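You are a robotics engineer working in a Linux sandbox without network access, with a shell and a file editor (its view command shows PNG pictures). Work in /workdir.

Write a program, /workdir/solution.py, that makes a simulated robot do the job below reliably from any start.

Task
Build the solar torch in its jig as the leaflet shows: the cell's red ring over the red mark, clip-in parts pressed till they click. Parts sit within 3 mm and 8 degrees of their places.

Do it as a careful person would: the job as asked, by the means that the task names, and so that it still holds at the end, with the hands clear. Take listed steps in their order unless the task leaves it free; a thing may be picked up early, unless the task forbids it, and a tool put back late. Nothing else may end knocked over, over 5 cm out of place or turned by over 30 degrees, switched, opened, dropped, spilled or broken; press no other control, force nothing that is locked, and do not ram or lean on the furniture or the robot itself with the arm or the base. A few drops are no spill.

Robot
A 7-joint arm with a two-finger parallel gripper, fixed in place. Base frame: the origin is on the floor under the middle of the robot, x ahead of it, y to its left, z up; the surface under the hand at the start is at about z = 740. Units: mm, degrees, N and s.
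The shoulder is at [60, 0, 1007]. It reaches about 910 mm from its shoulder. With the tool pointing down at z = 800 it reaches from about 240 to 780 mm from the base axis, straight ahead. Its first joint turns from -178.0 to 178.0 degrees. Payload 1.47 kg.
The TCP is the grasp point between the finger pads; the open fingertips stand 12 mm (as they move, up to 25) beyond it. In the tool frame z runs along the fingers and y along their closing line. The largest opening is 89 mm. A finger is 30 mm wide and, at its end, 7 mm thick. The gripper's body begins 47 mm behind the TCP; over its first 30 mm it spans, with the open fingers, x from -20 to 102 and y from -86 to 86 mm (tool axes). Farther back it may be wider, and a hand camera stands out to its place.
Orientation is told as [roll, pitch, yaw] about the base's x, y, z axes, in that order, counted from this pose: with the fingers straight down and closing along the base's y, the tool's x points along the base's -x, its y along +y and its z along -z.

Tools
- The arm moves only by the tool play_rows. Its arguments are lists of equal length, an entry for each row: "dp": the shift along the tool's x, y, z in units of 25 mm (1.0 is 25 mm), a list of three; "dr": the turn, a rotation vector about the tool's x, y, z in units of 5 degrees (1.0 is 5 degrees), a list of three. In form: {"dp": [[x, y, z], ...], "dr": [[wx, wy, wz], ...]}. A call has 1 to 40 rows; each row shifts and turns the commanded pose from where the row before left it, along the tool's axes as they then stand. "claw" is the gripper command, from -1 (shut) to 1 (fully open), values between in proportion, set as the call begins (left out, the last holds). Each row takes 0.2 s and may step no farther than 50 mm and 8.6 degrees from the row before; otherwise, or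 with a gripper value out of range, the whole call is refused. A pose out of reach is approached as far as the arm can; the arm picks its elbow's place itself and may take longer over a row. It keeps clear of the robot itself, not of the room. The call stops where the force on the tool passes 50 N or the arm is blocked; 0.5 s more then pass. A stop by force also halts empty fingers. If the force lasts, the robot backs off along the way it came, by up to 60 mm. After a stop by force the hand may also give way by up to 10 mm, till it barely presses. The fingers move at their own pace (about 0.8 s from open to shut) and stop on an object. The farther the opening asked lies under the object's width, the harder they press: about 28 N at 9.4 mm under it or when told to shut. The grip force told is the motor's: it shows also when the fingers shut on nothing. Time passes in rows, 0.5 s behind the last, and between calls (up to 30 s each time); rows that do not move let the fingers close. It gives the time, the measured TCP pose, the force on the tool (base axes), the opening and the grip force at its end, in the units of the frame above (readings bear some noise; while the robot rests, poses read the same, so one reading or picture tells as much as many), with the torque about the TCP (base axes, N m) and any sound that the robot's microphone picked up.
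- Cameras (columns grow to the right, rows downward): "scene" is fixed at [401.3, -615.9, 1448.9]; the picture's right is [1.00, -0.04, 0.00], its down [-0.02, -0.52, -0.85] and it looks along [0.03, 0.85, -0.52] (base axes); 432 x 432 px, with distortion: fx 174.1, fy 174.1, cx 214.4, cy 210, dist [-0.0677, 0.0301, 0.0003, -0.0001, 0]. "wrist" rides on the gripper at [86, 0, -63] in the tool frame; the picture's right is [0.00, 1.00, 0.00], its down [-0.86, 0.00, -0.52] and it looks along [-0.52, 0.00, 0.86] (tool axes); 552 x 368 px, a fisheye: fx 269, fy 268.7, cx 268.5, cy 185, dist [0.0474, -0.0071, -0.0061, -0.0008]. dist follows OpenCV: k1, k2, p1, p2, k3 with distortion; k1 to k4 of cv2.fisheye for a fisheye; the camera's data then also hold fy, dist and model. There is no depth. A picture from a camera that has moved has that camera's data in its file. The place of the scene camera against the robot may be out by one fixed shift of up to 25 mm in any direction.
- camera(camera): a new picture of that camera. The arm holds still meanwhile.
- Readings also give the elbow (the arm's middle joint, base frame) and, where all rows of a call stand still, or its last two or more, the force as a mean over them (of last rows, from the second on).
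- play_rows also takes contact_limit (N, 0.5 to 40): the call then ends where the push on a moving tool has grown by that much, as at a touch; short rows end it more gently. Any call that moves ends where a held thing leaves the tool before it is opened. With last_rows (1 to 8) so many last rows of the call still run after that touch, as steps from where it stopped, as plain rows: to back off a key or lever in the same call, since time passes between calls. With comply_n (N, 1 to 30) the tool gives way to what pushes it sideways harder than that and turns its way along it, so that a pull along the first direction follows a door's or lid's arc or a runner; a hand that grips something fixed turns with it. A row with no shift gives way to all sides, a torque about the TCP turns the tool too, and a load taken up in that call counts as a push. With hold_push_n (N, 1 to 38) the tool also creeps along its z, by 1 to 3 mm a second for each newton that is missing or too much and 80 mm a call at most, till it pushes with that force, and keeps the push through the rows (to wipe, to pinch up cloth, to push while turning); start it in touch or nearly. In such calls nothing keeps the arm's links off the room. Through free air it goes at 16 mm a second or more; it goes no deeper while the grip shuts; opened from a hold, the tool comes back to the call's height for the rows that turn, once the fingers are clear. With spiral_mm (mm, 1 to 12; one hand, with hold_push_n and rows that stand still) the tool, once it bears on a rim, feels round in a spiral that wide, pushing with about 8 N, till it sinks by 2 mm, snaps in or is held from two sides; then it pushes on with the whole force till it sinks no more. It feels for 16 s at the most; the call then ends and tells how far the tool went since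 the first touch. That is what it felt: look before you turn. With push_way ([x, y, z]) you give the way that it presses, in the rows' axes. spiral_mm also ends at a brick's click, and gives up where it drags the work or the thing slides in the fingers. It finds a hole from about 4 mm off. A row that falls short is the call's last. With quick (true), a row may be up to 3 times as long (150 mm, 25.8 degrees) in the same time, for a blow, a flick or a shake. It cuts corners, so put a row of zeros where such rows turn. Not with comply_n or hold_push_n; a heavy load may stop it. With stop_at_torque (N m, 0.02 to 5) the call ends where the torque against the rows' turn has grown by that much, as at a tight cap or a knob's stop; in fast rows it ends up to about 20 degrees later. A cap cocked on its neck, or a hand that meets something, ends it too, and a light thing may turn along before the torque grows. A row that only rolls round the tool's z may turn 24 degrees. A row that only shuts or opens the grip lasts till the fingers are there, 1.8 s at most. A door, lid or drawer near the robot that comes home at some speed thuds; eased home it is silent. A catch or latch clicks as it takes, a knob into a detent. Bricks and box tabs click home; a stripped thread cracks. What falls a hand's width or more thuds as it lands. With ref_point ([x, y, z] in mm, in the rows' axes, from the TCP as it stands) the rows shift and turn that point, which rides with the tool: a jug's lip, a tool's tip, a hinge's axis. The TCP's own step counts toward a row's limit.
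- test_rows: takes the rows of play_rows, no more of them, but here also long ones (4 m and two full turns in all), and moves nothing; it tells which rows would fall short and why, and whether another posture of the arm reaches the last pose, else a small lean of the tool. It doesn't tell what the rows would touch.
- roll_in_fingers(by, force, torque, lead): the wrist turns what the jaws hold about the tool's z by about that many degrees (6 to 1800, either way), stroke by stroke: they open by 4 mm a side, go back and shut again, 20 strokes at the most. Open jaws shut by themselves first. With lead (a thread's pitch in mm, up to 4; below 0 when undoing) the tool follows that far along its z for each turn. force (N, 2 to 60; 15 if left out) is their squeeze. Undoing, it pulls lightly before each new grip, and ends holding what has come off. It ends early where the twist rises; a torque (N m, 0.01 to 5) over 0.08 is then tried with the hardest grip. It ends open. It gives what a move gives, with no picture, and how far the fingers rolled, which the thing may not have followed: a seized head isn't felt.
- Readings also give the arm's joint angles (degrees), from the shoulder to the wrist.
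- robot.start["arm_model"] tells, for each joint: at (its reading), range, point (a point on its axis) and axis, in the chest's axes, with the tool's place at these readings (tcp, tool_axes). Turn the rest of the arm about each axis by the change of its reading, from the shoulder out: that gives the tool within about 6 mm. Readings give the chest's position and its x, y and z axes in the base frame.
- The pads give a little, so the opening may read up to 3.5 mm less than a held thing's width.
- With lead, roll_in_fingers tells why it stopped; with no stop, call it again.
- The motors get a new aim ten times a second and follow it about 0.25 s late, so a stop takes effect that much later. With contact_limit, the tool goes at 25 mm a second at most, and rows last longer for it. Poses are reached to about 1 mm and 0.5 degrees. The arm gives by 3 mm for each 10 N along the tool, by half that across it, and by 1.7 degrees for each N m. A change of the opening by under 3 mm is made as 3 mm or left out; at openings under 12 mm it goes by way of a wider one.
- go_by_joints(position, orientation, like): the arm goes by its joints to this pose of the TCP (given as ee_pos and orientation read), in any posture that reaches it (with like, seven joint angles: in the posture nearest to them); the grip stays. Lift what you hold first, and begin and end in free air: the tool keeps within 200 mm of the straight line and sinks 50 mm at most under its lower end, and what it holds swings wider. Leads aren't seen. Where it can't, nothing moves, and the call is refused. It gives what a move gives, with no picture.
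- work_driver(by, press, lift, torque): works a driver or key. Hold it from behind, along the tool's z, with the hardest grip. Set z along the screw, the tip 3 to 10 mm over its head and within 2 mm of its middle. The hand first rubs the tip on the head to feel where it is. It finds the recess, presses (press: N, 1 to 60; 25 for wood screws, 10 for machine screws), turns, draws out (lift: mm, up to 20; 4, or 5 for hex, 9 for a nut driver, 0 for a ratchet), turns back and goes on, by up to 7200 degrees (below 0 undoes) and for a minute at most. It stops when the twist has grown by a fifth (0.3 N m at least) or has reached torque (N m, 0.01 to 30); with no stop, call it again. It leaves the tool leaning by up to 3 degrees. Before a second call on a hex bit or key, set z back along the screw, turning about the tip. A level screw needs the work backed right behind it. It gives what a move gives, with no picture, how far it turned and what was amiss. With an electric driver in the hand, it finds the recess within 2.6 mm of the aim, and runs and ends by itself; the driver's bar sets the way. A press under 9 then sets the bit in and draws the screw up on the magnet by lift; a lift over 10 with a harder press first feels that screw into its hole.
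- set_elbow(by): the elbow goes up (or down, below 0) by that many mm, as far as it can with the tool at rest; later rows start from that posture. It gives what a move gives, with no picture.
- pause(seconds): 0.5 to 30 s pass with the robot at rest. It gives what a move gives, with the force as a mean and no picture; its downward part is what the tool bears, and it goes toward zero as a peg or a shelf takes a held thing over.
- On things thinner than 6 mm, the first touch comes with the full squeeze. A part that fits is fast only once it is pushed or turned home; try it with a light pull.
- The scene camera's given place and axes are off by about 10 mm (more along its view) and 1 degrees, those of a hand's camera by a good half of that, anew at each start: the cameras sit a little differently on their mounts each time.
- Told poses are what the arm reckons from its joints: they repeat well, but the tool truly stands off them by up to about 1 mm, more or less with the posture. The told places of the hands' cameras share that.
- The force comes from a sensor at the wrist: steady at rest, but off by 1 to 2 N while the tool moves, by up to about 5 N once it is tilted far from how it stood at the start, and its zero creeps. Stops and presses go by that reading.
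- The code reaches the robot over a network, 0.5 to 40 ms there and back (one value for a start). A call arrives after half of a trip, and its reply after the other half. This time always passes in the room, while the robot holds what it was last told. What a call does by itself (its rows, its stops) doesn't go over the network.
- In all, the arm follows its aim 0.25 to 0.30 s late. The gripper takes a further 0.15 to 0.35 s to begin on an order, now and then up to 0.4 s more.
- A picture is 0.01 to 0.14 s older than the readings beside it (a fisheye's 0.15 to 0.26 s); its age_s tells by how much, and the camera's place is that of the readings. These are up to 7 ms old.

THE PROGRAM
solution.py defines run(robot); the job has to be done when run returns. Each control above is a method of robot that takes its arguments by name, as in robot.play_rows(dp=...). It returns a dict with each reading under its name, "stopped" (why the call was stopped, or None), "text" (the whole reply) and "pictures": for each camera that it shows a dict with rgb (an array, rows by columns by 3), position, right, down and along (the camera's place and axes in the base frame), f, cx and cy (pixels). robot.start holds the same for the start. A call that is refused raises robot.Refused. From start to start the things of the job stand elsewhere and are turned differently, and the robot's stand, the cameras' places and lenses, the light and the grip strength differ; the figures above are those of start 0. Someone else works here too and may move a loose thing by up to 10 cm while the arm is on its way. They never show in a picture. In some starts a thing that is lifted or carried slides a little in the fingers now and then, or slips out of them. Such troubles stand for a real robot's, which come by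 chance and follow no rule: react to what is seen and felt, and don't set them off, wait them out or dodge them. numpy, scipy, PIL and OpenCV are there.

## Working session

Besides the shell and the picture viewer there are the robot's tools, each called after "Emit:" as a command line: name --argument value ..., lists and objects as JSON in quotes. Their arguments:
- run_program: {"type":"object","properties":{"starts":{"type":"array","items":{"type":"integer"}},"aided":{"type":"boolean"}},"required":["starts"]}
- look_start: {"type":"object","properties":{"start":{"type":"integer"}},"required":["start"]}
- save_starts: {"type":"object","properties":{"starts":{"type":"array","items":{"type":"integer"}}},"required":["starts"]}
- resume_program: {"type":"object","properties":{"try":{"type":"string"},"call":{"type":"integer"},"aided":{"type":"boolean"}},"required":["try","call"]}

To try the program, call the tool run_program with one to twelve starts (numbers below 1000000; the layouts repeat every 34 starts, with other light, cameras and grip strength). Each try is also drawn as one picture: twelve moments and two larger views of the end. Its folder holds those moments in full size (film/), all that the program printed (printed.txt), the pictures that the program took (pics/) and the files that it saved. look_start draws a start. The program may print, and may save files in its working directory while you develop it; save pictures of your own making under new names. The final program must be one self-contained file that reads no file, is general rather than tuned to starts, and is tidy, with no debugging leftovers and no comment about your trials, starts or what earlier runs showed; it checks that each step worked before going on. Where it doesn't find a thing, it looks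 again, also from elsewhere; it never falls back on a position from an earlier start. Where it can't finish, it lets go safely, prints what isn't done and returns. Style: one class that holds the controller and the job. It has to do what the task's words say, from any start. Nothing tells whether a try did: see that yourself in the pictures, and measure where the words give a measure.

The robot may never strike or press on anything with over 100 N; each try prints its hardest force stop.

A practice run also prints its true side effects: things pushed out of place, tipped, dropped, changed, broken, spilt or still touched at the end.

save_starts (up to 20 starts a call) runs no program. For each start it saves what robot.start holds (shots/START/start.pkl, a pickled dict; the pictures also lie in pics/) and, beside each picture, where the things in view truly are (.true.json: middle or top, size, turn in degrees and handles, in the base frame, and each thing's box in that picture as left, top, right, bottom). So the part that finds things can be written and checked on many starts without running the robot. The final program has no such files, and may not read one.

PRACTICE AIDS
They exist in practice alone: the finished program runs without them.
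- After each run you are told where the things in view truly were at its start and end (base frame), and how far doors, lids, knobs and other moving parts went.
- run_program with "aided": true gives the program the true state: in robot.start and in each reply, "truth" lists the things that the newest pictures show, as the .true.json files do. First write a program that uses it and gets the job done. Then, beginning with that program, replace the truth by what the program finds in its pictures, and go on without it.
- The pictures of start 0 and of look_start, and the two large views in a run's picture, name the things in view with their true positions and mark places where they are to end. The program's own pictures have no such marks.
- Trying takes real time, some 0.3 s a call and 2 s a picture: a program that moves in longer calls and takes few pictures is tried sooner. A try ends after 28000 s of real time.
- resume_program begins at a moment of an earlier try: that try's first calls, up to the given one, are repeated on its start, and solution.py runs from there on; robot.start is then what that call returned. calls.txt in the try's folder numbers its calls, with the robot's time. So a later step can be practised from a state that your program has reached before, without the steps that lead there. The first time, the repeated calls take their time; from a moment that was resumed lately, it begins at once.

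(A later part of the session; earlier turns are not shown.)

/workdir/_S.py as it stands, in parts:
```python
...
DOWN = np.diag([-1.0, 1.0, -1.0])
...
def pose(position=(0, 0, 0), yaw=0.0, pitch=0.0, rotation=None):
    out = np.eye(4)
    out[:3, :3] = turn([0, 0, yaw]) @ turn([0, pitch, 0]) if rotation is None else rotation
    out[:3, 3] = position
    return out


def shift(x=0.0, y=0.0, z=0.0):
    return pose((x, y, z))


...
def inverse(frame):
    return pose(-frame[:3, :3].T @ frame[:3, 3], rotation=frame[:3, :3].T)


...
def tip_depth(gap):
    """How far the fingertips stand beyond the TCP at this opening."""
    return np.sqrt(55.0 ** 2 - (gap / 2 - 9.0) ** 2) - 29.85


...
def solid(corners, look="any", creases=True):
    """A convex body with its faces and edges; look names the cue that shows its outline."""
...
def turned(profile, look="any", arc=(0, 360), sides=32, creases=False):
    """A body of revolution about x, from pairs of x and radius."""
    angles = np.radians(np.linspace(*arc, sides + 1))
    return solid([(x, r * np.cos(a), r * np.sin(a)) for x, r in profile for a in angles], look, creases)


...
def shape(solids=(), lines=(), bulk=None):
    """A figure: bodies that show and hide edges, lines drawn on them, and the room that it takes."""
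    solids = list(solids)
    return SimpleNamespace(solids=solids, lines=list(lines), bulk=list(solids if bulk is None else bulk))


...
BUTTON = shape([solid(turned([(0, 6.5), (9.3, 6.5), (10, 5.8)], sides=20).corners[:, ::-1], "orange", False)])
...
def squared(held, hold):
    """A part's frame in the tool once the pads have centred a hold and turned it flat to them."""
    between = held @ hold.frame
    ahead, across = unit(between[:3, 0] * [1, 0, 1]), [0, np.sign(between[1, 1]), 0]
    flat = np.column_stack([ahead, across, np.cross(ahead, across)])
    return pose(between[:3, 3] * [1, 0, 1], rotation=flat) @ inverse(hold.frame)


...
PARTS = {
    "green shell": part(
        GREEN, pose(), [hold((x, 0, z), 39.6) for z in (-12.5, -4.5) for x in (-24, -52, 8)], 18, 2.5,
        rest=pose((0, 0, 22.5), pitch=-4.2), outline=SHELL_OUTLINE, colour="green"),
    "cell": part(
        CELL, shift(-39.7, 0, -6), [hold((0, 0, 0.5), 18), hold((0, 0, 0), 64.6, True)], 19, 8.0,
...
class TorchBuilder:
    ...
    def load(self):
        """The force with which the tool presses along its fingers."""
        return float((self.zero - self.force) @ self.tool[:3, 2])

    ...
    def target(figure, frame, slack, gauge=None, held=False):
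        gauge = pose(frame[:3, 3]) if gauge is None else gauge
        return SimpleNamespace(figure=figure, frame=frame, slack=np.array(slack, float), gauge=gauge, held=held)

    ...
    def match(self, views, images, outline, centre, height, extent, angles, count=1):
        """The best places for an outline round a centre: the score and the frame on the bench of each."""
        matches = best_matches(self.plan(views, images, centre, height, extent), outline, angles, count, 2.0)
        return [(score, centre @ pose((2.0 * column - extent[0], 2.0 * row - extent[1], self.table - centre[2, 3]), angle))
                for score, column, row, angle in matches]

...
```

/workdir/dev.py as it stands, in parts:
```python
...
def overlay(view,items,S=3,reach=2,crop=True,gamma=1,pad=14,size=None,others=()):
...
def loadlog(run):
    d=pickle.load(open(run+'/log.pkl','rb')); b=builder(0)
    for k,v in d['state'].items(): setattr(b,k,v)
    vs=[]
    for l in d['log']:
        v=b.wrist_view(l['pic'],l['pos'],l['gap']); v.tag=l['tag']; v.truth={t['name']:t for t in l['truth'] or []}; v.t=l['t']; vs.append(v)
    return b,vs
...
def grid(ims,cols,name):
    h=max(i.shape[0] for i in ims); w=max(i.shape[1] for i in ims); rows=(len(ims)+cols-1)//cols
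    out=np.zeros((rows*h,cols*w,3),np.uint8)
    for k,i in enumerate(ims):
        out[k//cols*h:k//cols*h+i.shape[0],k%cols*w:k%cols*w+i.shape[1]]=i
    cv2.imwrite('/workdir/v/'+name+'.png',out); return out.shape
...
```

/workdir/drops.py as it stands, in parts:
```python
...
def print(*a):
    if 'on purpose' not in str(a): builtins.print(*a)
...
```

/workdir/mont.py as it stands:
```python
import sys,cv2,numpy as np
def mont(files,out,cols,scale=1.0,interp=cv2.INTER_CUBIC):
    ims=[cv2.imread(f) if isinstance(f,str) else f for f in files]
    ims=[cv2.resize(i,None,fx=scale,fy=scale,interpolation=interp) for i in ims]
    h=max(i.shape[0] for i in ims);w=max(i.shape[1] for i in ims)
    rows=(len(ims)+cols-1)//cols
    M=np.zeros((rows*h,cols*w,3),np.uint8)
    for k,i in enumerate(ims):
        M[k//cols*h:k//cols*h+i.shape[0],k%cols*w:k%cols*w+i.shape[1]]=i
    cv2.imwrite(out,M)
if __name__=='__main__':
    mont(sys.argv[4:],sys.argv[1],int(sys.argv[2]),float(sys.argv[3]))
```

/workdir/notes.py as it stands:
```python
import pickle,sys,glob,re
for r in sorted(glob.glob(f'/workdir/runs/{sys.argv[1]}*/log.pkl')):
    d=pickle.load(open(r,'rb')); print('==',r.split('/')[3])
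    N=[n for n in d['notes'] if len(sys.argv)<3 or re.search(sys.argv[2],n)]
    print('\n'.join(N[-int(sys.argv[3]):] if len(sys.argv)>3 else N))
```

```bash
cd /workdir && cat dropview.py; python3 dropview.py 037; python3 notes.py 037_start39 | cut -c1-150 | sed -n '1,30p'; python3 notes.py 037_start41 | cut -c1-150
```

```text
import sys,glob,pickle,re
from dev import *
TN={'green shell':'green torch shell','cell':'torch cell','switch board':'switch board','reflector':'reflector cup','lens':'torch lens','yellow shell':'yellow torch shell','solar panel':'narrow solar panel','push button':'push button'}
ims=[]
for r in sorted(glob.glob(f'runs/{sys.argv[1]}*')):
    d=pickle.load(open(r+'/log.pkl','rb')); b,vs=loadlog(r)
    for t in d['notes']:
        m=re.match(r'(\d+) DROP ([a-z ]+) \d',t)
        if not m or (len(sys.argv)>2 and not re.search(sys.argv[2],m.group(2))): continue
        n,name=int(m.group(1)),m.group(2)
        c=[(v,v.truth[TN[name]]) for v,l in zip(vs,d['log']) if n<l['n']<n+24 and TN[name] in v.truth][:3]
        if not c: print(r,name,'unseen'); continue
        P=np.array(c[0][1]['centre'],float)
        k=best_views([v for v,_ in c],P,1) or [0]; v=c[k[0]][0]
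        u=pixels(v,P); h=85 if 'shell' in name else 45
        im=cv2.warpAffine(raw(v,.8),np.array([[105/h,0,105-u[0]*105/h],[0,105/h,105-u[1]*105/h]]),(210,210),flags=cv2.INTER_CUBIC)
        q=apply(inverse(b.jig),P)
        cv2.putText(im,f'{r[14:]} {name[:6]} {q[0]:.0f},{q[1]:.0f},{q[2]:.0f}',(2,12),0,.42,(255,255,255),1,cv2.LINE_AA); ims.append((list(TN).index(name),im))
print(grid([i for _,i in sorted(ims,key=lambda t:t[0])],6,'a'))
(1050, 1260, 3)
== 037_start39
29 height -0.44
33 looked green shell 0.97 (-166.6 96.4 22.5 y92.9 p-4.2 r0.0)
33 grip green shell 2.5 0.2 True 39.6 51.6 (-24.0 0.0 9.1 y-0.0 p0.0 r-180.0) 4
37 last look (-0.1 -0.4 0.0 y-0.1 p-0.0 r-0.0) 0.9
46 DROP green shell 9 17 (-67.7 21.6 120.0 y28.5 p-0.7 r-178.6)
46 !! Miss dropped on purpose
53 looked green shell 0.59 (-133.8 118.4 26.8 y61.7 p-0.3 r-37.9)
59 looked green shell 0.68 (-130.0 115.8 20.6 y61.0 p-1.8 r-11.2)
65 looked green shell 0.67 (-130.6 114.8 20.8 y61.0 p-1.8 r-11.2)
65 grip green shell 2.5 9.1 True 39.6 51.6 (-24.0 -0.0 17.1 y0.0 p0.0 r-180.0) 11
69 last look (-1.9 -0.2 0.0 y0.1 p-0.0 r0.0) 0.71
81 held green shell -0.5 1.5 0.36
84 lowered 0 0 (1.1 0.1 7.4 y0.0 p-0.2 r0.4) -0.3 None
86 held green shell -0.4 1.7 0.34
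94 lowered 1 0 (1.7 -0.2 6.9 y-0.2 p-0.2 r0.0) -0.8 None
96 held green shell -0.7 1.3 0.34
100 lowered -1 0 (-0.8 0.2 9.4 y0.3 p0.1 r0.0) 1.8 None
102 held green shell -0.1 1.8 0.3
109 lowered 0 1 (-0.4 1.2 9.5 y0.3 p-0.2 r0.2) 1.8 None
111 held green shell 0.0 1.9 0.3
116 lowered 0 -1 (-0.4 0.1 9.8 y0.3 p-0.4 r-0.1) 2.0 None
118 held green shell -0.7 1.2 0.31
122 lowered 2 0 (2.2 -0.1 -1.6 y0.0 p-0.1 r0.3) -9.3 None
128 torch (-0.6 0.4 40.0 y-0.0 p-0.0 r0.0) 0.28
128 seated green shell (0.5 0.4 -0.1 y-0.0 p-0.1 r0.0) 0.28
128 !! Miss the green shell is not home
134 looked green shell 0.67 (0.1 -1.1 37.6 y0.0 p0.7 r1.0)
136 torch (-0.6 0.5 40.0 y-0.0 p-0.0 r0.0) 0.27
136 seated green shell (0.5 0.4 -0.1 y-0.0 p-0.1 r0.0) 0.29
== 037_start41
33 looked reflector 0.76 (13.9 -56.9 19.6 y-153.0 p-32.2 r0.0)
37 grip reflector 2.1 21.4 False 45.6 57.6 (20.0 -0.0 11.6 y180.0 p-30.0 r180.0) 2
41 last look (0.2 0.0 1.7 y0.2 p0.2 r0.1) 0.82
58 height 0.4
62 looked green shell 0.92 (-146.6 -11.7 22.5 y75.3 p-4.2 r0.0)
62 grip green shell 2.5 0.3 True 39.6 51.6 (-24.0 0.0 9.1 y-0.0 p-0.0 r-180.0) 4
66 last look (-0.4 -0.4 0.0 y-0.1 p-0.0 r-0.0) 0.89
75 DROP green shell 7 14 (-63.4 -10.9 120.7 y22.6 p-0.8 r-179.1)
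75 !! Miss dropped on purpose
82 looked green shell 0.49 (-148.2 28.9 27.4 y52.8 p-3.8 r-14.5)
88 looked green shell 0.52 (-133.0 38.3 37.9 y54.3 p0.0 r69.3)
100 looked green shell 0.56 (-142.5 32.8 22.9 y54.4 p0.1 r40.8)
108 looked green shell 0.55 (-142.0 32.6 22.9 y54.5 p0.3 r42.7)
120 looked green shell 0.49 (-137.1 38.2 25.4 y54.4 p0.2 r47.0)
126 looked green shell 0.52 (-134.6 36.8 37.4 y54.4 p-0.3 r68.1)
132 looked green shell 0.61 (-156.5 42.8 30.6 y54.6 p-0.1 r-64.7)
132 !! Trouble the hand can't get at the green shell
```

View /workdir/v/a.png

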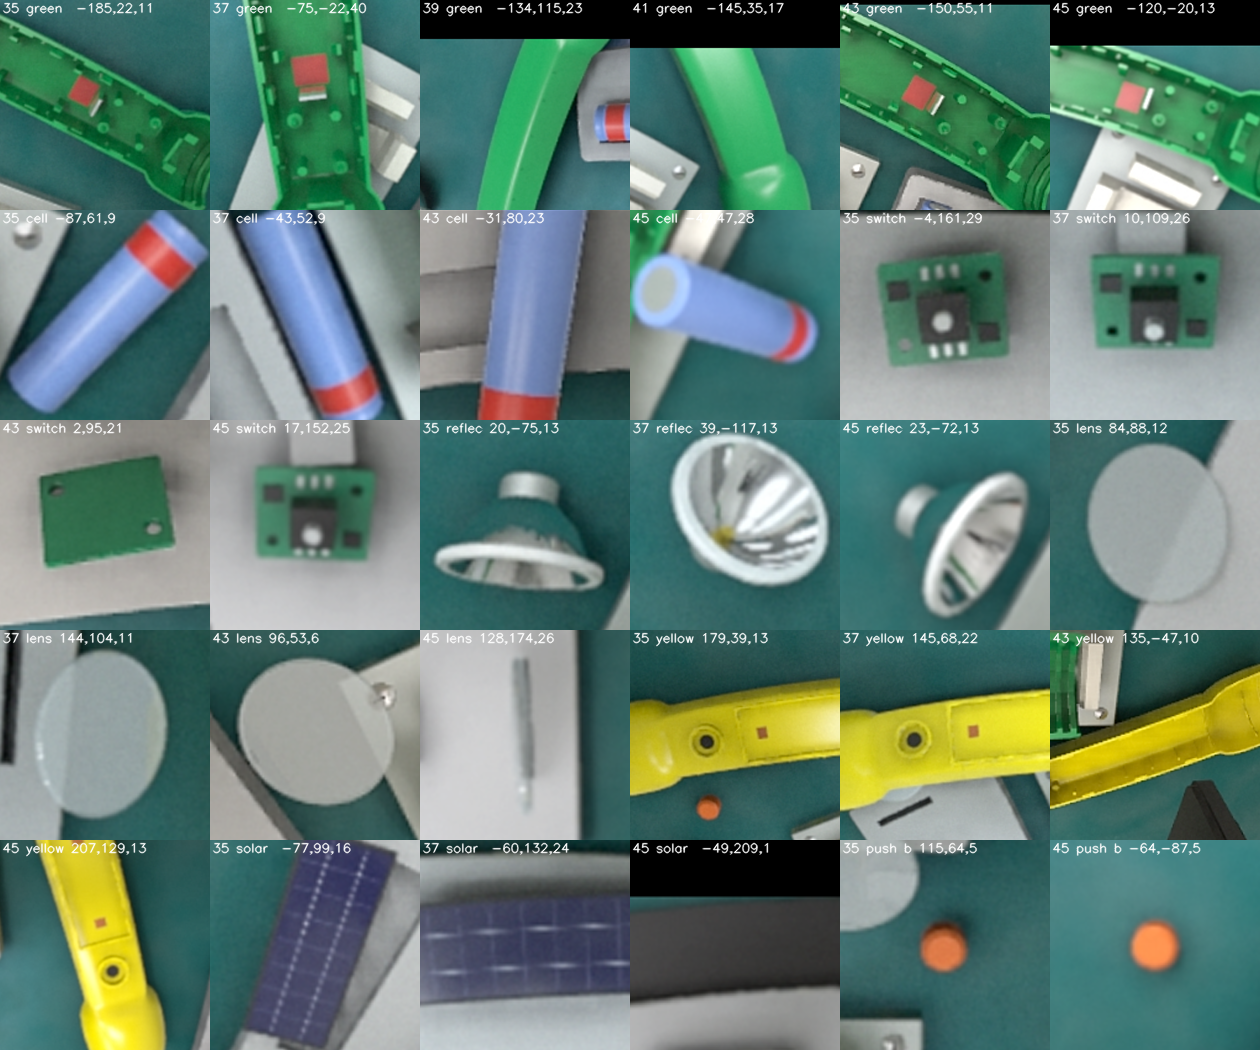

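```bash
cd /workdir && python3 notes.py 037_start43 "reflector|lens" | cut -c1-140 | head -50; python3 notes.py 037_start35 "panel|button" | cut -c1-140 | head -50;  python3 notes.py 037_start37 "DROP|!!|lowered.*" | cut -c1-140 | head -40
```

```text
== 037_start43
31 looked reflector 0.88 (49.2 43.4 8.2 y-89.8 p71.9 r0.0)
41 grip reflector 2.5 34.2 False 16 28 (-43.6 0.0 4.9 y-180.0 p75.0 r-180.0) 9
247 looked reflector 0.27 (-20.9 34.4 23.2 y95.4 p16.9 r0.0)
259 looked reflector 0.4 (-64.7 86.3 17.9 y96.0 p-22.0 r0.0)
265 looked reflector 0.72 (30.1 -113.9 1.1 y66.6 p88.0 r0.0)
271 looked reflector 0.89 (30.1 -113.9 1.3 y65.0 p89.1 r0.0)
292 grip reflector -1.3 36.7 False 16 22 (-45.1 -0.0 -0.9 y0.0 p-75.0 r180.0) 15
476 looked reflector 0.88 (-92.2 -110.3 1.4 y42.0 p88.2 r0.0)
482 looked reflector 0.89 (-92.2 -110.4 0.9 y76.2 p89.7 r0.0)
563 grip reflector 2.5 33.9 False 16 28 (-43.6 -0.0 4.9 y180.0 p75.0 r-180.0) 15
593 looked reflector 0.95 (-28.7 -109.7 1.0 y142.8 p89.8 r0.0)
677 grip reflector 2.5 33.9 False 16 28 (-43.6 -0.0 4.9 y-180.0 p75.0 r180.0) 15
702 looked reflector 0.93 (-30.0 -109.3 1.4 y59.6 p89.6 r0.0)
768 grip reflector 2.5 33.9 False 16 28 (-43.6 0.0 4.9 y180.0 p75.0 r-180.0) 15
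794 looked reflector 0.91 (-27.9 -116.3 1.0 y99.7 p89.9 r0.0)
866 grip reflector 2.5 33.9 False 16 28 (-43.6 0.0 4.9 y-180.0 p75.0 r180.0) 15
882 !! Trouble the reflector could not be turned for the torch
882 GIVEUP reflector the reflector could not be turned for the torch
886 looked lens 0.63 (104.5 135.2 26.0 y5.6 p-0.0 r0.0)
886 grip lens 2.5 0.2 True 46 58 (12.4 0.0 19.8 y180.0 p-0.0 r180.0) 0
900 DROP lens 15 25 (89.6 37.3 120.3 y132.5 p-0.2 r-179.9)
907 looked lens 0.52 (75.4 0.7 38.4 y-0.8 p3.4 r0.0)
913 looked lens 0.57 (75.4 0.4 38.8 y-0.2 p2.3 r0.0)
918 top lens -4.9 -4.9 0
921 top lens -4.6 -4.6 0
922 !! Miss the lens is not home
930 looked lens 0.5 (75.4 0.6 38.2 y-0.4 p2.5 r0.0)
933 top lens -4.4 -4.4 0
936 top lens -4.3 -4.3 0
937 !! Miss the lens is not home
945 looked lens 0.58 (75.9 -0.1 33.1 y0.2 p-0.9 r0.0)
949 top lens -4.7 -4.7 0
952 top lens -4.3 -4.3 0
953 !! Miss the lens is not home
961 looked lens 0.58 (75.7 -0.1 32.7 y0.1 p-0.8 r0.0)
964 top lens -4.9 -4.9 0
967 top lens -5.0 -5.0 0
968 !! Miss the lens is not home
976 looked lens 0.59 (75.9 -0.1 32.4 y0.4 p-0.5 r0.0)
979 top lens -3.9 -3.9 0
984 top lens -5.3 -5.3 0
985 !! Miss the lens is not home
985 GIVEUP lens a step failed again and again
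== 037_start35
413 looked solar panel 0.93 (-73.9 162.4 22.0 y-0.0 p-0.0 r0.0)
413 grip solar panel 2.5 0.3 True 26 38 (0.0 0.0 24.7 y-0.0 p-0.0 r180.0) 0
427 DROP solar panel 2 10 (-58.0 92.1 119.6 y-0.2 p0.3 r-179.9)
434 looked solar panel 0.44 (-77.0 100.1 13.0 y-169.8 p-1.0 r4.9)
446 looked solar panel 0.52 (-77.3 99.8 13.2 y-170.4 p0.6 r6.7)
452 looked solar panel 0.51 (-77.0 99.9 13.2 y10.0 p0.8 r-7.5)
458 looked solar panel 0.53 (-77.1 99.9 13.4 y-170.3 p0.0 r6.4)
464 looked solar panel 0.51 (-79.2 93.6 22.7 y-57.5 p-41.3 r-17.3)
470 looked solar panel 0.43 (-77.3 99.6 14.0 y-170.7 p1.3 r0.6)
482 looked solar panel 0.48 (-76.9 99.6 14.3 y-169.9 p-0.9 r5.5)
488 looked solar panel 0.51 (-77.0 99.6 14.0 y9.8 p-0.5 r-8.4)
494 looked solar panel 0.55 (-77.3 99.6 14.1 y-170.1 p-1.0 r7.5)
502 looked solar panel 0.5 (-77.1 99.8 13.1 y-170.2 p-0.3 r6.1)
514 looked solar panel 0.48 (-77.3 99.8 13.6 y-170.3 p0.2 r6.1)
520 looked solar panel 0.51 (-77.1 99.7 13.6 y-170.3 p0.3 r5.9)
526 looked solar panel 0.45 (-77.3 99.8 13.6 y10.0 p0.7 r-7.0)
532 looked solar panel 0.57 (-79.4 90.4 22.6 y-65.6 p-52.0 r-0.5)
538 looked solar panel 0.44 (-77.2 99.8 14.1 y-170.2 p0.1 r7.2)
550 looked solar panel 0.52 (-77.1 99.6 13.9 y-170.5 p0.1 r6.2)
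556 looked solar panel 0.45 (-77.0 99.9 13.0 y-170.2 p-0.0 r3.4)
562 looked solar panel 0.54 (-77.3 100.0 13.9 y-170.0 p-0.5 r7.3)
568 looked solar panel 0.53 (-77.2 99.7 14.0 y-170.1 p-0.8 r8.7)
574 looked solar panel 0.67 (-79.2 91.1 22.3 y134.4 p47.2 r14.7)
580 looked solar panel 0.42 (-77.3 99.7 14.1 y-170.3 p0.7 r5.9)
580 !! Trouble the solar panel was not found
580 GIVEUP solar panel the solar panel was not found
584 looked push button 0.82 (145.2 76.8 -0.7 y-0.0 p-0.0 r0.0)
584 grip push button 2.5 0.0 True 13 25 (0.0 0.0 28.6 y-0.0 p-0.0 r180.0) 0
599 DROP push button 3 14 (106.6 53.5 120.0 y52.9 p0.1 r-179.8)
608 looked push button 0.92 (114.3 63.8 -0.8 y52.9 p-2.8 r0.5)
614 looked push button 0.95 (114.4 63.7 -0.0 y48.0 p-2.1 r0.2)
614 grip push button 2.5 0.0 True 13 25 (0.0 0.0 28.6 y-0.0 p-0.0 r180.0) 0
622 !! Miss the fingers did not get hold of the push button
630 looked push button 0.93 (114.7 63.5 -0.1 y48.2 p-1.6 r-1.7)
636 looked push button 0.93 (114.3 63.3 -0.5 y48.3 p-0.3 r-0.3)
636 grip push button 2.5 0.0 True 13 25 (0.0 0.0 28.6 y-0.0 p-0.0 r180.0) 0
645 !! Miss the fingers did not get hold of the push button
653 looked push button 0.92 (114.5 63.5 -0.2 y48.3 p-1.4 r0.1)
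659 looked push button 0.96 (114.5 63.1 -0.2 y43.1 p-0.2 r-3.0)
659 grip push button 2.5 0.1 True 13 25 (0.0 0.0 28.6 y-0.0 p-0.0 r180.0) 0
672 held push button -0.0 0.0 0.19
672 !! Miss the push button does not sit right in the fingers
684 looked push button 0.79 (0.1 -115.8 -0.1 y-179.9 p0.0 r-0.3)
684 grip push button 2.5 0.0 True 13 25 (0.0 0.0 28.6 y-0.0 p0.0 r180.0) 0
700 held push button 7.2 0.0 0.28
719 top push button 0.9 0.2 1
723 seated push button (-0.0 -0.2 -0.0 y0.0 p-0.0 r0.0) 0.11
== 037_start37
101 DROP green shell 11 17 (-52.2 -8.3 119.1 y14.0 p0.1 r-179.3)
101 !! Miss dropped on purpose
136 lowered 0 0 (-0.3 -0.1 13.0 y0.1 p-0.1 r-0.2) 5.3 None
141 lowered 1 0 (0.4 0.5 12.4 y0.2 p0.2 r-0.2) 4.9 None
149 lowered -1 0 (-1.1 0.4 12.4 y0.4 p0.1 r-0.4) 4.8 None
157 lowered 0 1 (-0.2 0.9 12.9 y-0.1 p-0.2 r0.2) 5.2 None
165 lowered 0 -1 (0.5 -0.8 12.7 y0.1 p0.0 r0.1) 5.1 None
171 lowered 2 0 (1.5 0.1 12.2 y-0.2 p0.2 r-0.2) 4.7 None
179 lowered -2 0 (-2.2 0.7 12.4 y-0.0 p0.2 r-0.1) 4.9 None
184 lowered 3 0 (2.7 0.1 13.3 y-0.0 p-0.3 r-0.1) 5.5 None
191 lowered -3 0 (-3.2 0.3 12.6 y0.1 p0.0 r-0.1) 5.0 None
192 !! Miss the green shell does not go into its seat
217 lowered 0 0 (-0.4 0.3 0.6 y0.1 p-0.0 r-0.1) -14.3 None
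239 DROP cell 1 26 (-60.6 77.4 119.9 y162.9 p0.1 r179.9)
239 !! Miss dropped on purpose
298 !! Miss stopped in row 4: the held thing left the tool; the commanded pose is now the measured one
376 lowered 0 0 (0.0 0.0 9.8 y-0.0 p-0.2 r-0.1) 2.3 None
409 DROP switch board 2 9 (12.0 62.9 119.9 y-0.4 p-0.0 r-179.8)
409 !! Miss dropped on purpose
446 lowered 0 0 (0.3 0.2 -0.7 y-0.1 p0.0 r0.0) 3.7 None
472 DROP reflector 5 30 (50.9 -102.1 119.5 y137.2 p-18.5 r-163.6)
472 !! Miss dropped on purpose
508 lowered 0 0 (0.4 0.3 4.6 y-0.1 p-0.1 r0.3) 0.2 None
538 DROP lens 2 8 (104.9 46.1 119.6 y179.6 p-0.0 r-179.9)
538 !! Miss dropped on purpose
567 !! Miss the fingers did not get hold of the lens
598 !! Miss the fingers did not get hold of the lens
666 !! Miss the lens is no longer where it was
719 !! Miss the fingers did not get hold of the lens
748 !! Miss the fingers did not get hold of the lens
764 DROP yellow shell 8 18 (84.5 46.9 120.3 y45.4 p0.1 r-179.8)
764 !! Miss dropped on purpose
806 lowered 0 0 (-0.0 0.1 2.3 y0.2 p0.1 r-0.1) 5.0 None
840 DROP solar panel 1 9 (-52.8 87.4 119.5 y-0.9 p-0.0 r179.9)
840 !! Miss dropped on purpose
876 lowered 0 0 (-0.1 0.7 4.0 y-0.2 p-0.2 r-0.1) 19.0 None
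881 lowered 1 0 (0.9 0.3 4.1 y0.3 p-0.1 r-0.1) 19.2 None
886 lowered -1 0 (-0.4 0.8 3.8 y-0.2 p-0.2 r-0.1) 18.8 None
918 !! Miss real slip
```

```bash
cd /workdir && sed -n '1,200p' src_bak_033/f_handle.py | grep -n -A32 "def reflector_grips\|def set_aside\|def neck" | cut -c1-170 | head -110; python3 notes.py 029_start9 "reflector" | cut -c1-150;  python3 notes.py 031_start22 "reflector" | cut -c1-150; python3 notes.py 032_start22 "reflector" | cut -c1-150
```

```text
65:    def reflector_grips(self, frame):
66-        """Grips across the rim or the neck. Only one square to the axis, across the rim, can set it in the torch."""
67-        grips = []
68-        for (along, width), spin, slant, side, offset, room in product(
69-                ((0, 45.6), (-21.7, 16.0)), range(0, 360, 15), (-45, -32, -16, 0, 16, 32, 45, 60, 75),
70-                (0, 180), (0, -11, 11), (12, 6)):
71-            tool = (frame @ pose(rotation=turn([spin, 0, 0])) @ hand((along, 0, 0), 0, slant) @ pose(yaw=side)
72-                    @ shift(x=offset, z=3.5 - tip_depth(width)))
73-            if -tool[2, 2] < np.cos(np.radians(LEAN + 1)) or overreach(tool):
74-                continue
75-            lean = np.linalg.norm(yaw_and_lean(tool)[1])
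76-            direct = along == slant == offset == 0
77-            cost = 0 if direct else 10 + max(0, 32 - slant - LEAN) / 15 + abs(offset) / 20 + (along != 0)
78-            grips.append(self.grip(cost + lean / 30 + abs(tool[2, 1]) * 3 + (12 - room) / 4, tool, width, room, direct))
79-        return grips
80-
81-    def plan_grip(self, name, frame, left_out=()):
82-        """The room round the best grip for a part, and that grip."""
83-        if name != "reflector":
84-            return self.choose(self.plain_grips(name, frame), {PARTS[name].width: self.surroundings(name, *left_out)})
85-        rim, _, bowl = REFLECTOR.bulk
86-        shrunk = solid(bowl.corners * [1, 0.85, 0.85] + [3, 0, 0])
87-        return self.choose(self.reflector_grips(frame),
88-                           {45.6: self.surroundings(name, *left_out),
89-                            16.0: self.surroundings(name, *left_out, extra=[([rim, shrunk], frame)])})
90-
91-    # ------------------------------------------------------------------------ holding a part
92-
93-    def pick(self, name, frame, grip):
94-        """Takes a part and lifts it."""
95-        self.set_gap(grip.opening)
96-        self.travel(self.backed(grip.tool))
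97-        self.move(grip.tool @ shift(z=-45), 15)
--
184:    def set_aside(self):
185-        """Lays what the hand holds on the bare bench, the way it rests. The lens goes back into its slot."""
186-        held, spot = self.holding, self.free_spot()
187-        spec, options = PARTS[held.name], []
188-        for yaw in heading(self.jig) + np.array([0, 180, 45, 135, 225, 315]):
189-            frame = pose(spot, yaw) @ spec.rest
190-            if held.name == "reflector":
191-                upright = elevation(DOWN @ held.frame[:3, 0])
192-                frame = pose(spot, yaw, -np.clip(32, upright - LEAN, upright + LEAN))
193-                frame[2, 3] += self.table - min(apply(frame, body.corners)[:, 2].min() for body in spec.figure.bulk)
194-            options.append(self.grip(len(options) // 2, frame @ inverse(held.frame), held.grip.width, 9))
195-        _, grip = self.choose(options, {held.grip.width: self.surroundings()})
196-        goal = held.grip.tool if held.name == "lens" else (grip or options[0]).tool
197-        self.travel(shift(z=30) @ goal, 25)
198-        self.check_grip()
199-        self.zero = self.force.copy()
200-        self.feel(shift(z=5) @ goal, 2, 3) or self.feel(shift(z=-6) @ goal, 1.5, 0.7)
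== 029_start9
31 looked reflector 0.79 (-0.3 0.8 0.5 y-0.2 p0.7 r0.6)
40 away reflector 1.4 (False, 16.0, 28.0, (-139.43469855047002, array([ 30.59, -15.73,   0.  ])))
168 looked reflector 0.88 (-12.5 -2.3 -3.7 y-6.9 p-32.6 r-0.0)
169 grip reflector 8.9 (True, 45.6, 57.6, (-96.088512662951, array([-32.44,   3.46,   0.  ])))
201 top reflector -0.7 -0.7 1
205 seated reflector (0.3 -0.1 -0.1 y0.1 p-0.3 r0.0) 0.8
```

```bash
cd /workdir && cat dev.py t2.py; for p in "green shell" cell "switch board" reflector lens "yellow shell" "solar panel" "push button"; do echo -n "$p: "; for r in 030 031 032 035 037; do python3 notes.py $r "held $p"; done | grep held | awk '{print $NF}' | sort -n | awk '{a[NR]=$1} END{print NR, a[1],a[2],a[3],a[4],a[int(NR/4)],a[int(NR/2)],a[NR]}'; done; for r in 030 031 032 035 037; do python3 notes.py $r "held (push|switch|solar|lens)"; done | awk '/==/{r=$2} /held/{d=$(NF-2); if (d>1.5||d<-1.5) print r,$0}'
```

```text
import glob,pickle,sys,types,os
import numpy as np, cv2
from mont import mont
np.set_printoptions(suppress=True,linewidth=200,precision=2)
src=''.join(open(f).read() for f in sorted(glob.glob('/workdir/src/*.py')))
open('/workdir/_S.py','w').write(src)
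from _S import *
import _S
class FakeRobot:
    def __init__(s,start=0): s.start=pickle.load(open(f'/workdir/shots/{start}/start.pkl','rb'))
def builder(start=0): return TorchBuilder(FakeRobot(start))
def oldviews(b,run,idx,bias=(0,0,0)):
    out=[]
    for i in idx:
        d=pickle.load(open(f'{run}/p{i:03d}.pkl','rb')); p=d['pictures']['wrist']
        R=np.array([p['right'],p['down'],p['along']]).T@CAMERA[:3,:3].T
        out.append(b.wrist_view(p,p['position']-R@CAMERA[:3,3]-bias,d['last']['finger_gap']))
    return out
def overlay(view,items,S=3,reach=2,crop=True,gamma=1,pad=14,size=None,others=()):
    im=cv2.resize((255*(view.rgb/255)**gamma).astype(np.uint8),None,fx=S,fy=S,interpolation=cv2.INTER_CUBIC)[...,::-1].copy()
    U=[]
    for fig,fr in items:
        t=trace_edges(fig,fr,view,reach,[(view.hand,view.tool),*others])
        if not len(t): continue
        at=pixels(view,apply(fr,t[:,:3])); U.append(at)
        ok=(np.abs(((at-t[:,3:5])*t[:,5:7]).sum(1))<.9)&(t[:,7]>.3)
        for u,o in zip(at,ok):
            cv2.circle(im,tuple(((u+.5)*S*8-4).astype(int)),8,(255,0,255) if o else (0,0,255),-1,cv2.LINE_AA,3)
    if crop and U:
        U=np.vstack(U);a=np.maximum(U.min(0)-pad,0).astype(int)*S;c=(U.max(0)+pad).astype(int)*S
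        im=im[a[1]:c[1],a[0]:c[0]]
    if size:
        k=min(size[0]/im.shape[1],size[1]/im.shape[0]); im=cv2.resize(im,None,fx=k,fy=k,interpolation=cv2.INTER_AREA if k<1 else cv2.INTER_CUBIC)
    return im
def show(f): return f'{f[:3,3].round(2)} yaw {heading(f):.2f} pitch {-np.degrees(np.arcsin(f[2,0])):.2f} roll {np.degrees(np.arctan2(f[2,1],f[2,2])):.2f}'
def mshow(m):
    d=inverse(CAMERA)@m; return f'{d[:3,3].round(2)} {turn_vector(d[:3,:3]).round(2)}'
def loadlog(run):
    d=pickle.load(open(run+'/log.pkl','rb')); b=builder(0)
    for k,v in d['state'].items(): setattr(b,k,v)
    vs=[]
    for l in d['log']:
        v=b.wrist_view(l['pic'],l['pos'],l['gap']); v.tag=l['tag']; v.truth={t['name']:t for t in l['truth'] or []}; v.t=l['t']; vs.append(v)
    return b,vs
def raw(v,gamma=1): return (255*(v.rgb/255)**gamma).astype(np.uint8)[...,::-1].copy()
def grid(ims,cols,name):
    h=max(i.shape[0] for i in ims); w=max(i.shape[1] for i in ims); rows=(len(ims)+cols-1)//cols
    out=np.zeros((rows*h,cols*w,3),np.uint8)
    for k,i in enumerate(ims):
        out[k//cols*h:k//cols*h+i.shape[0],k%cols*w:k%cols*w+i.shape[1]]=i
    cv2.imwrite('/workdir/v/'+name+'.png',out); return out.shape
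def truth_things(b,vs):
    T=b.truth; ov=vs[9:12]
    sc,f=b.match(ov,'grey',rectangle(120,45),b.jig@shift(y=150),14,(260,160),range(-15,16,3))
    H=b.fit(ov,[b.target(HOLDER,f,(8,8,0,0,0,4))],(8,5,3,2)).frame
    g,y=T['green torch shell'],T['yellow torch shell']
    return [(JIG,b.jig),(HOLDER,H),(CELL,H@shift(-75,-24,18)),(BOARD,H@shift(-5,20,22)),(PANEL,H@shift(-75,22,22)),(LENS,H@shift(104,14,26)),
      (GREEN,pose((*g['centre'][:2],b.table+22.5),g['yaw'],-4.2)),(YELLOW,pose((*y['centre'][:2],b.table),y['yaw']))]
from dev import *
import pickle
r='runs/033_start28'; d=pickle.load(open(r+'/log.pkl','rb')); b,vs=loadlog(r)
V=[v for v,l in zip(vs,d['log']) if 393<=l['n']<=398]
f=b.jig@pose((-73.1,127.7,30.3),-93.7,40.1)
ims=[overlay(v,[(LENS,f)],3,size=(400,330),pad=30) for v in V]
V=[v for v,l in zip(vs,d['log']) if 495<=l['n']<=499]
f=b.jig@pose((-64.5,123.2,13.8),-10.8)
ims+=[overlay(v,[(PANEL,f)],3,size=(400,330),pad=20) for v in V]
V=[v for v,l in zip(vs,d['log']) if 184<=l['n']<=188]
f=b.jig@pose((8.3,62.1,0.2),-172)
ims+=[overlay(v,[(BOARD,f)],5,size=(400,330),pad=20) for v in V]
print(grid(ims,3,'a'))
green shell: 40 0.3 0.3 0.3 0.3 0.33 0.71 0.87
cell: 24 0.79 0.81 0.81 0.81 0.84 0.88 1.0
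switch board: 23 0.44 0.47 0.49 0.5 0.5 0.58 0.79
reflector: 23 0.54 0.64 0.64 0.64 0.68 0.72 0.89
lens: 21 0.41 0.49 0.54 0.54 0.54 0.58 0.78
yellow shell: 21 0.57 0.64 0.66 0.68 0.68 0.72 0.81
solar panel: 20 0.52 0.52 0.53 0.6 0.6 0.64 0.78
push button: 20 0.19 0.2 0.25 0.28 0.3 0.4 0.5
032_start24 291 held solar panel 1.8 0.0 0.66
035_start21 146 held switch board -1.7 0.0 0.49
035_start25 280 held solar panel 2.2 0.0 0.67
035_start31 198 held lens 2.0 0.0 0.72
037_start35 700 held push button 7.2 0.0 0.28
037_start45 560 held push button 2.8 0.0 0.2
```

```bash
cd /workdir && cat > t12.py <<'E'
from dev import *
import re
ims=[]
for r in sorted(glob.glob('runs/03[257]_*')):
    if not os.path.exists(r+'/log.pkl'): continue
    d=pickle.load(open(r+'/log.pkl','rb')); b,vs=loadlog(r)
    for t in d['notes']:
        m=re.match(r'(\d+) held push button (\S+) (\S+) (\S+)',t)
        if not m: continue
        v=[v for v,l in zip(vs,d['log']) if l['n']==int(m.group(1))][0]
        held=squared(inverse(shift(z=6+tip_depth(13)-2.5)@pose(rotation=DOWN)),PARTS['push button'].holds[0])
        v.rgb=np.minimum(255,24*np.sqrt(v.rgb))
        im=overlay(v,[(BUTTON,v.tool@held)],4,pad=12,size=(250,250))
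        cv2.putText(im,f'{r[5:8]}_{r[14:]} {m.group(2)} {m.group(4)}',(2,12),0,.45,(255,255,255),1,cv2.LINE_AA); ims.append(im)
print(grid(ims,6,'a'))
E
python3 t12.py
```

```text
(750, 1164, 3)
```

View /workdir/v/a.png

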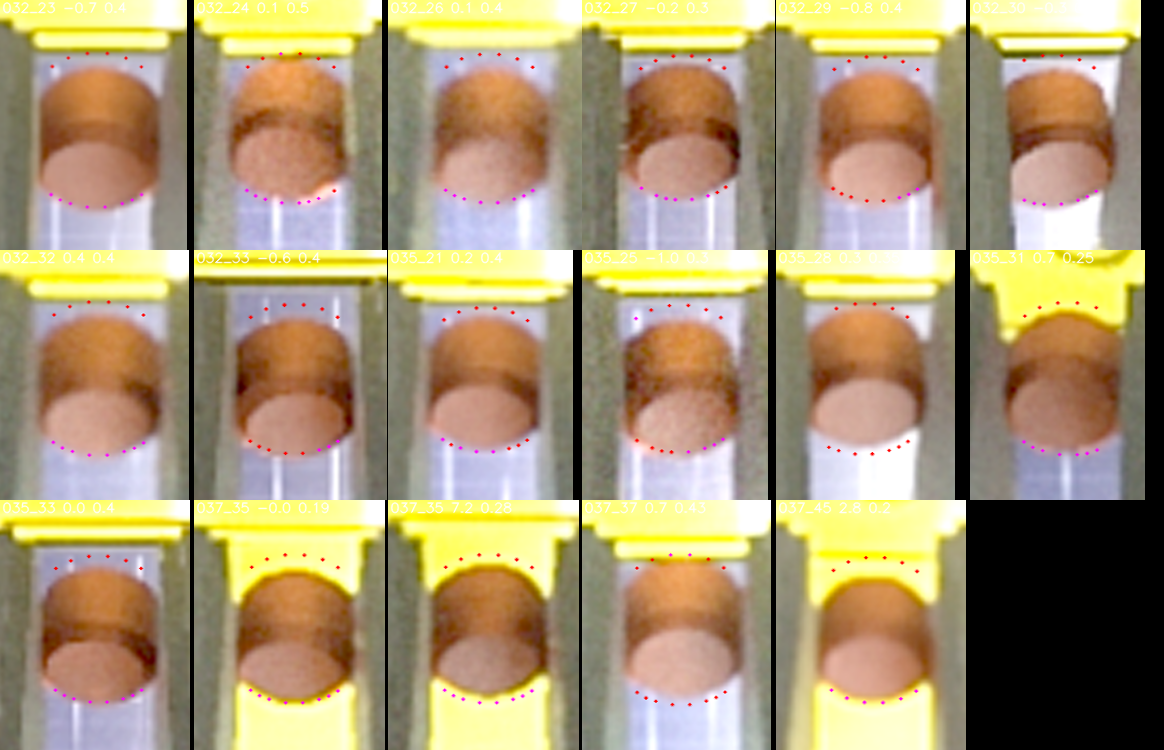

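```bash
cd /workdir && cat > t13.py <<'E'
from dev import *
import re
F={'old':BUTTON}
for z0,r0 in ((0,6.5),(1,6.5),(2,6.5),(2.5,6.5),(0,5),(0,4.5)):
    F[z0,r0]=shape([solid(turned([(z0,r0),(4,6.5),(9.3, 6.5), (10, 5.8)], sides=20).corners[:, ::-1], "red", False)])
for r in sorted(glob.glob('runs/03[257]_*')):
    if not os.path.exists(r+'/log.pkl'): continue
    d=pickle.load(open(r+'/log.pkl','rb')); b,vs=loadlog(r)
    for t in d['notes']:
        m=re.match(r'(\d+) held push button (\S+) (\S+) (\S+)',t)
        if not m: continue
        v=[v for v,l in zip(vs,d['log']) if l['n']==int(m.group(1))][0]
        held=squared(inverse(shift(z=6+tip_depth(13)-2.5)@pose(rotation=DOWN)),PARTS['push button'].holds[0])
        v.rgb=24*np.sqrt(v.rgb); out=[]
        for k,f in F.items():
            fit=b.fit([v],[b.target(f,held,(1,.5,2.5,.3,.3,.3),shift(z=20),True)]); out.append('%5.1f %.2f'%((fit.frame-held)[2,3],fit.score))
        print(r[5:],' | '.join(out))
E
python3 t13.py
```

```text
032_start23  -0.2 0.40 |  -0.4 0.40 |  -0.4 0.65 |  -0.4 0.70 |  -0.4 0.45 |  -0.4 0.80 |  -0.4 0.40
032_start24   0.2 0.49 |  -0.2 0.50 |   0.0 0.70 |   0.2 0.50 |   0.1 0.35 |   0.2 0.40 |   0.1 0.40
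032_start26  -0.0 0.40 |  -0.1 0.40 |  -0.2 0.50 |  -0.1 0.70 |  -0.1 0.55 |  -0.2 0.85 |   0.0 0.80
032_start27   0.2 0.30 |  -0.1 0.35 |  -0.2 0.55 |   0.3 0.65 |   0.5 0.55 |   0.2 0.70 |   0.5 0.45
032_start29  -0.7 0.40 |  -0.8 0.40 |  -0.9 0.70 |  -0.5 0.70 |  -0.4 0.45 |  -0.5 0.80 |   0.0 0.50
032_start30  -0.2 0.35 |  -0.3 0.35 |  -0.3 0.35 |  -0.3 0.60 |  -0.2 0.60 |  -0.3 0.65 |  -0.2 0.60
032_start32  -0.0 0.40 |  -0.2 0.40 |  -0.3 0.65 |  -0.0 0.70 |  -0.0 0.50 |  -0.1 0.70 |   0.1 0.55
032_start33  -0.5 0.40 |  -0.7 0.40 |  -0.7 0.70 |  -0.3 0.55 |  -0.6 0.40 |  -0.3 0.60 |   0.2 0.40
035_start21   0.5 0.40 |   0.3 0.40 |   0.3 0.60 |   0.4 0.70 |   0.5 0.70 |   0.3 0.75 |   0.5 0.60
035_start25  -0.5 0.35 |  -0.7 0.40 |  -0.8 0.55 |  -0.3 0.55 |  -0.2 0.40 |  -0.3 0.70 |   0.1 0.50
035_start28   1.1 0.35 |   0.9 0.35 |   0.9 0.45 |   1.0 0.60 |   1.0 0.45 |   0.9 0.65 |   1.0 0.50
035_start31   0.2 0.35 |   0.0 0.35 |  -0.1 0.50 |   0.1 0.60 |   0.0 0.45 |   0.0 0.65 |   0.2 0.55
035_start33  -0.0 0.40 |  -0.3 0.40 |  -0.3 0.70 |  -0.2 0.60 |  -0.2 0.40 |  -0.1 0.70 |  -0.2 0.40
037_start35  -0.3 0.19 |   0.2 0.40 |   0.2 0.40 |   0.1 0.40 |   0.1 0.65 |   0.2 0.55 |   0.1 0.90
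037_start35  -0.9 0.20 |   0.8 0.35 |   0.8 0.35 |   0.7 0.50 |   0.7 0.65 |   0.7 0.55 |   0.7 0.85
037_start37   1.0 0.43 |   0.9 0.40 |   0.8 0.65 |   0.9 0.65 |   0.9 0.45 |   0.9 0.70 |   0.9 0.40
037_start45   0.8 0.15 |   0.1 0.20 |   0.0 0.20 |   0.0 0.20 |  -0.5 0.35 |  -0.5 0.40 |  -0.4 0.70
```

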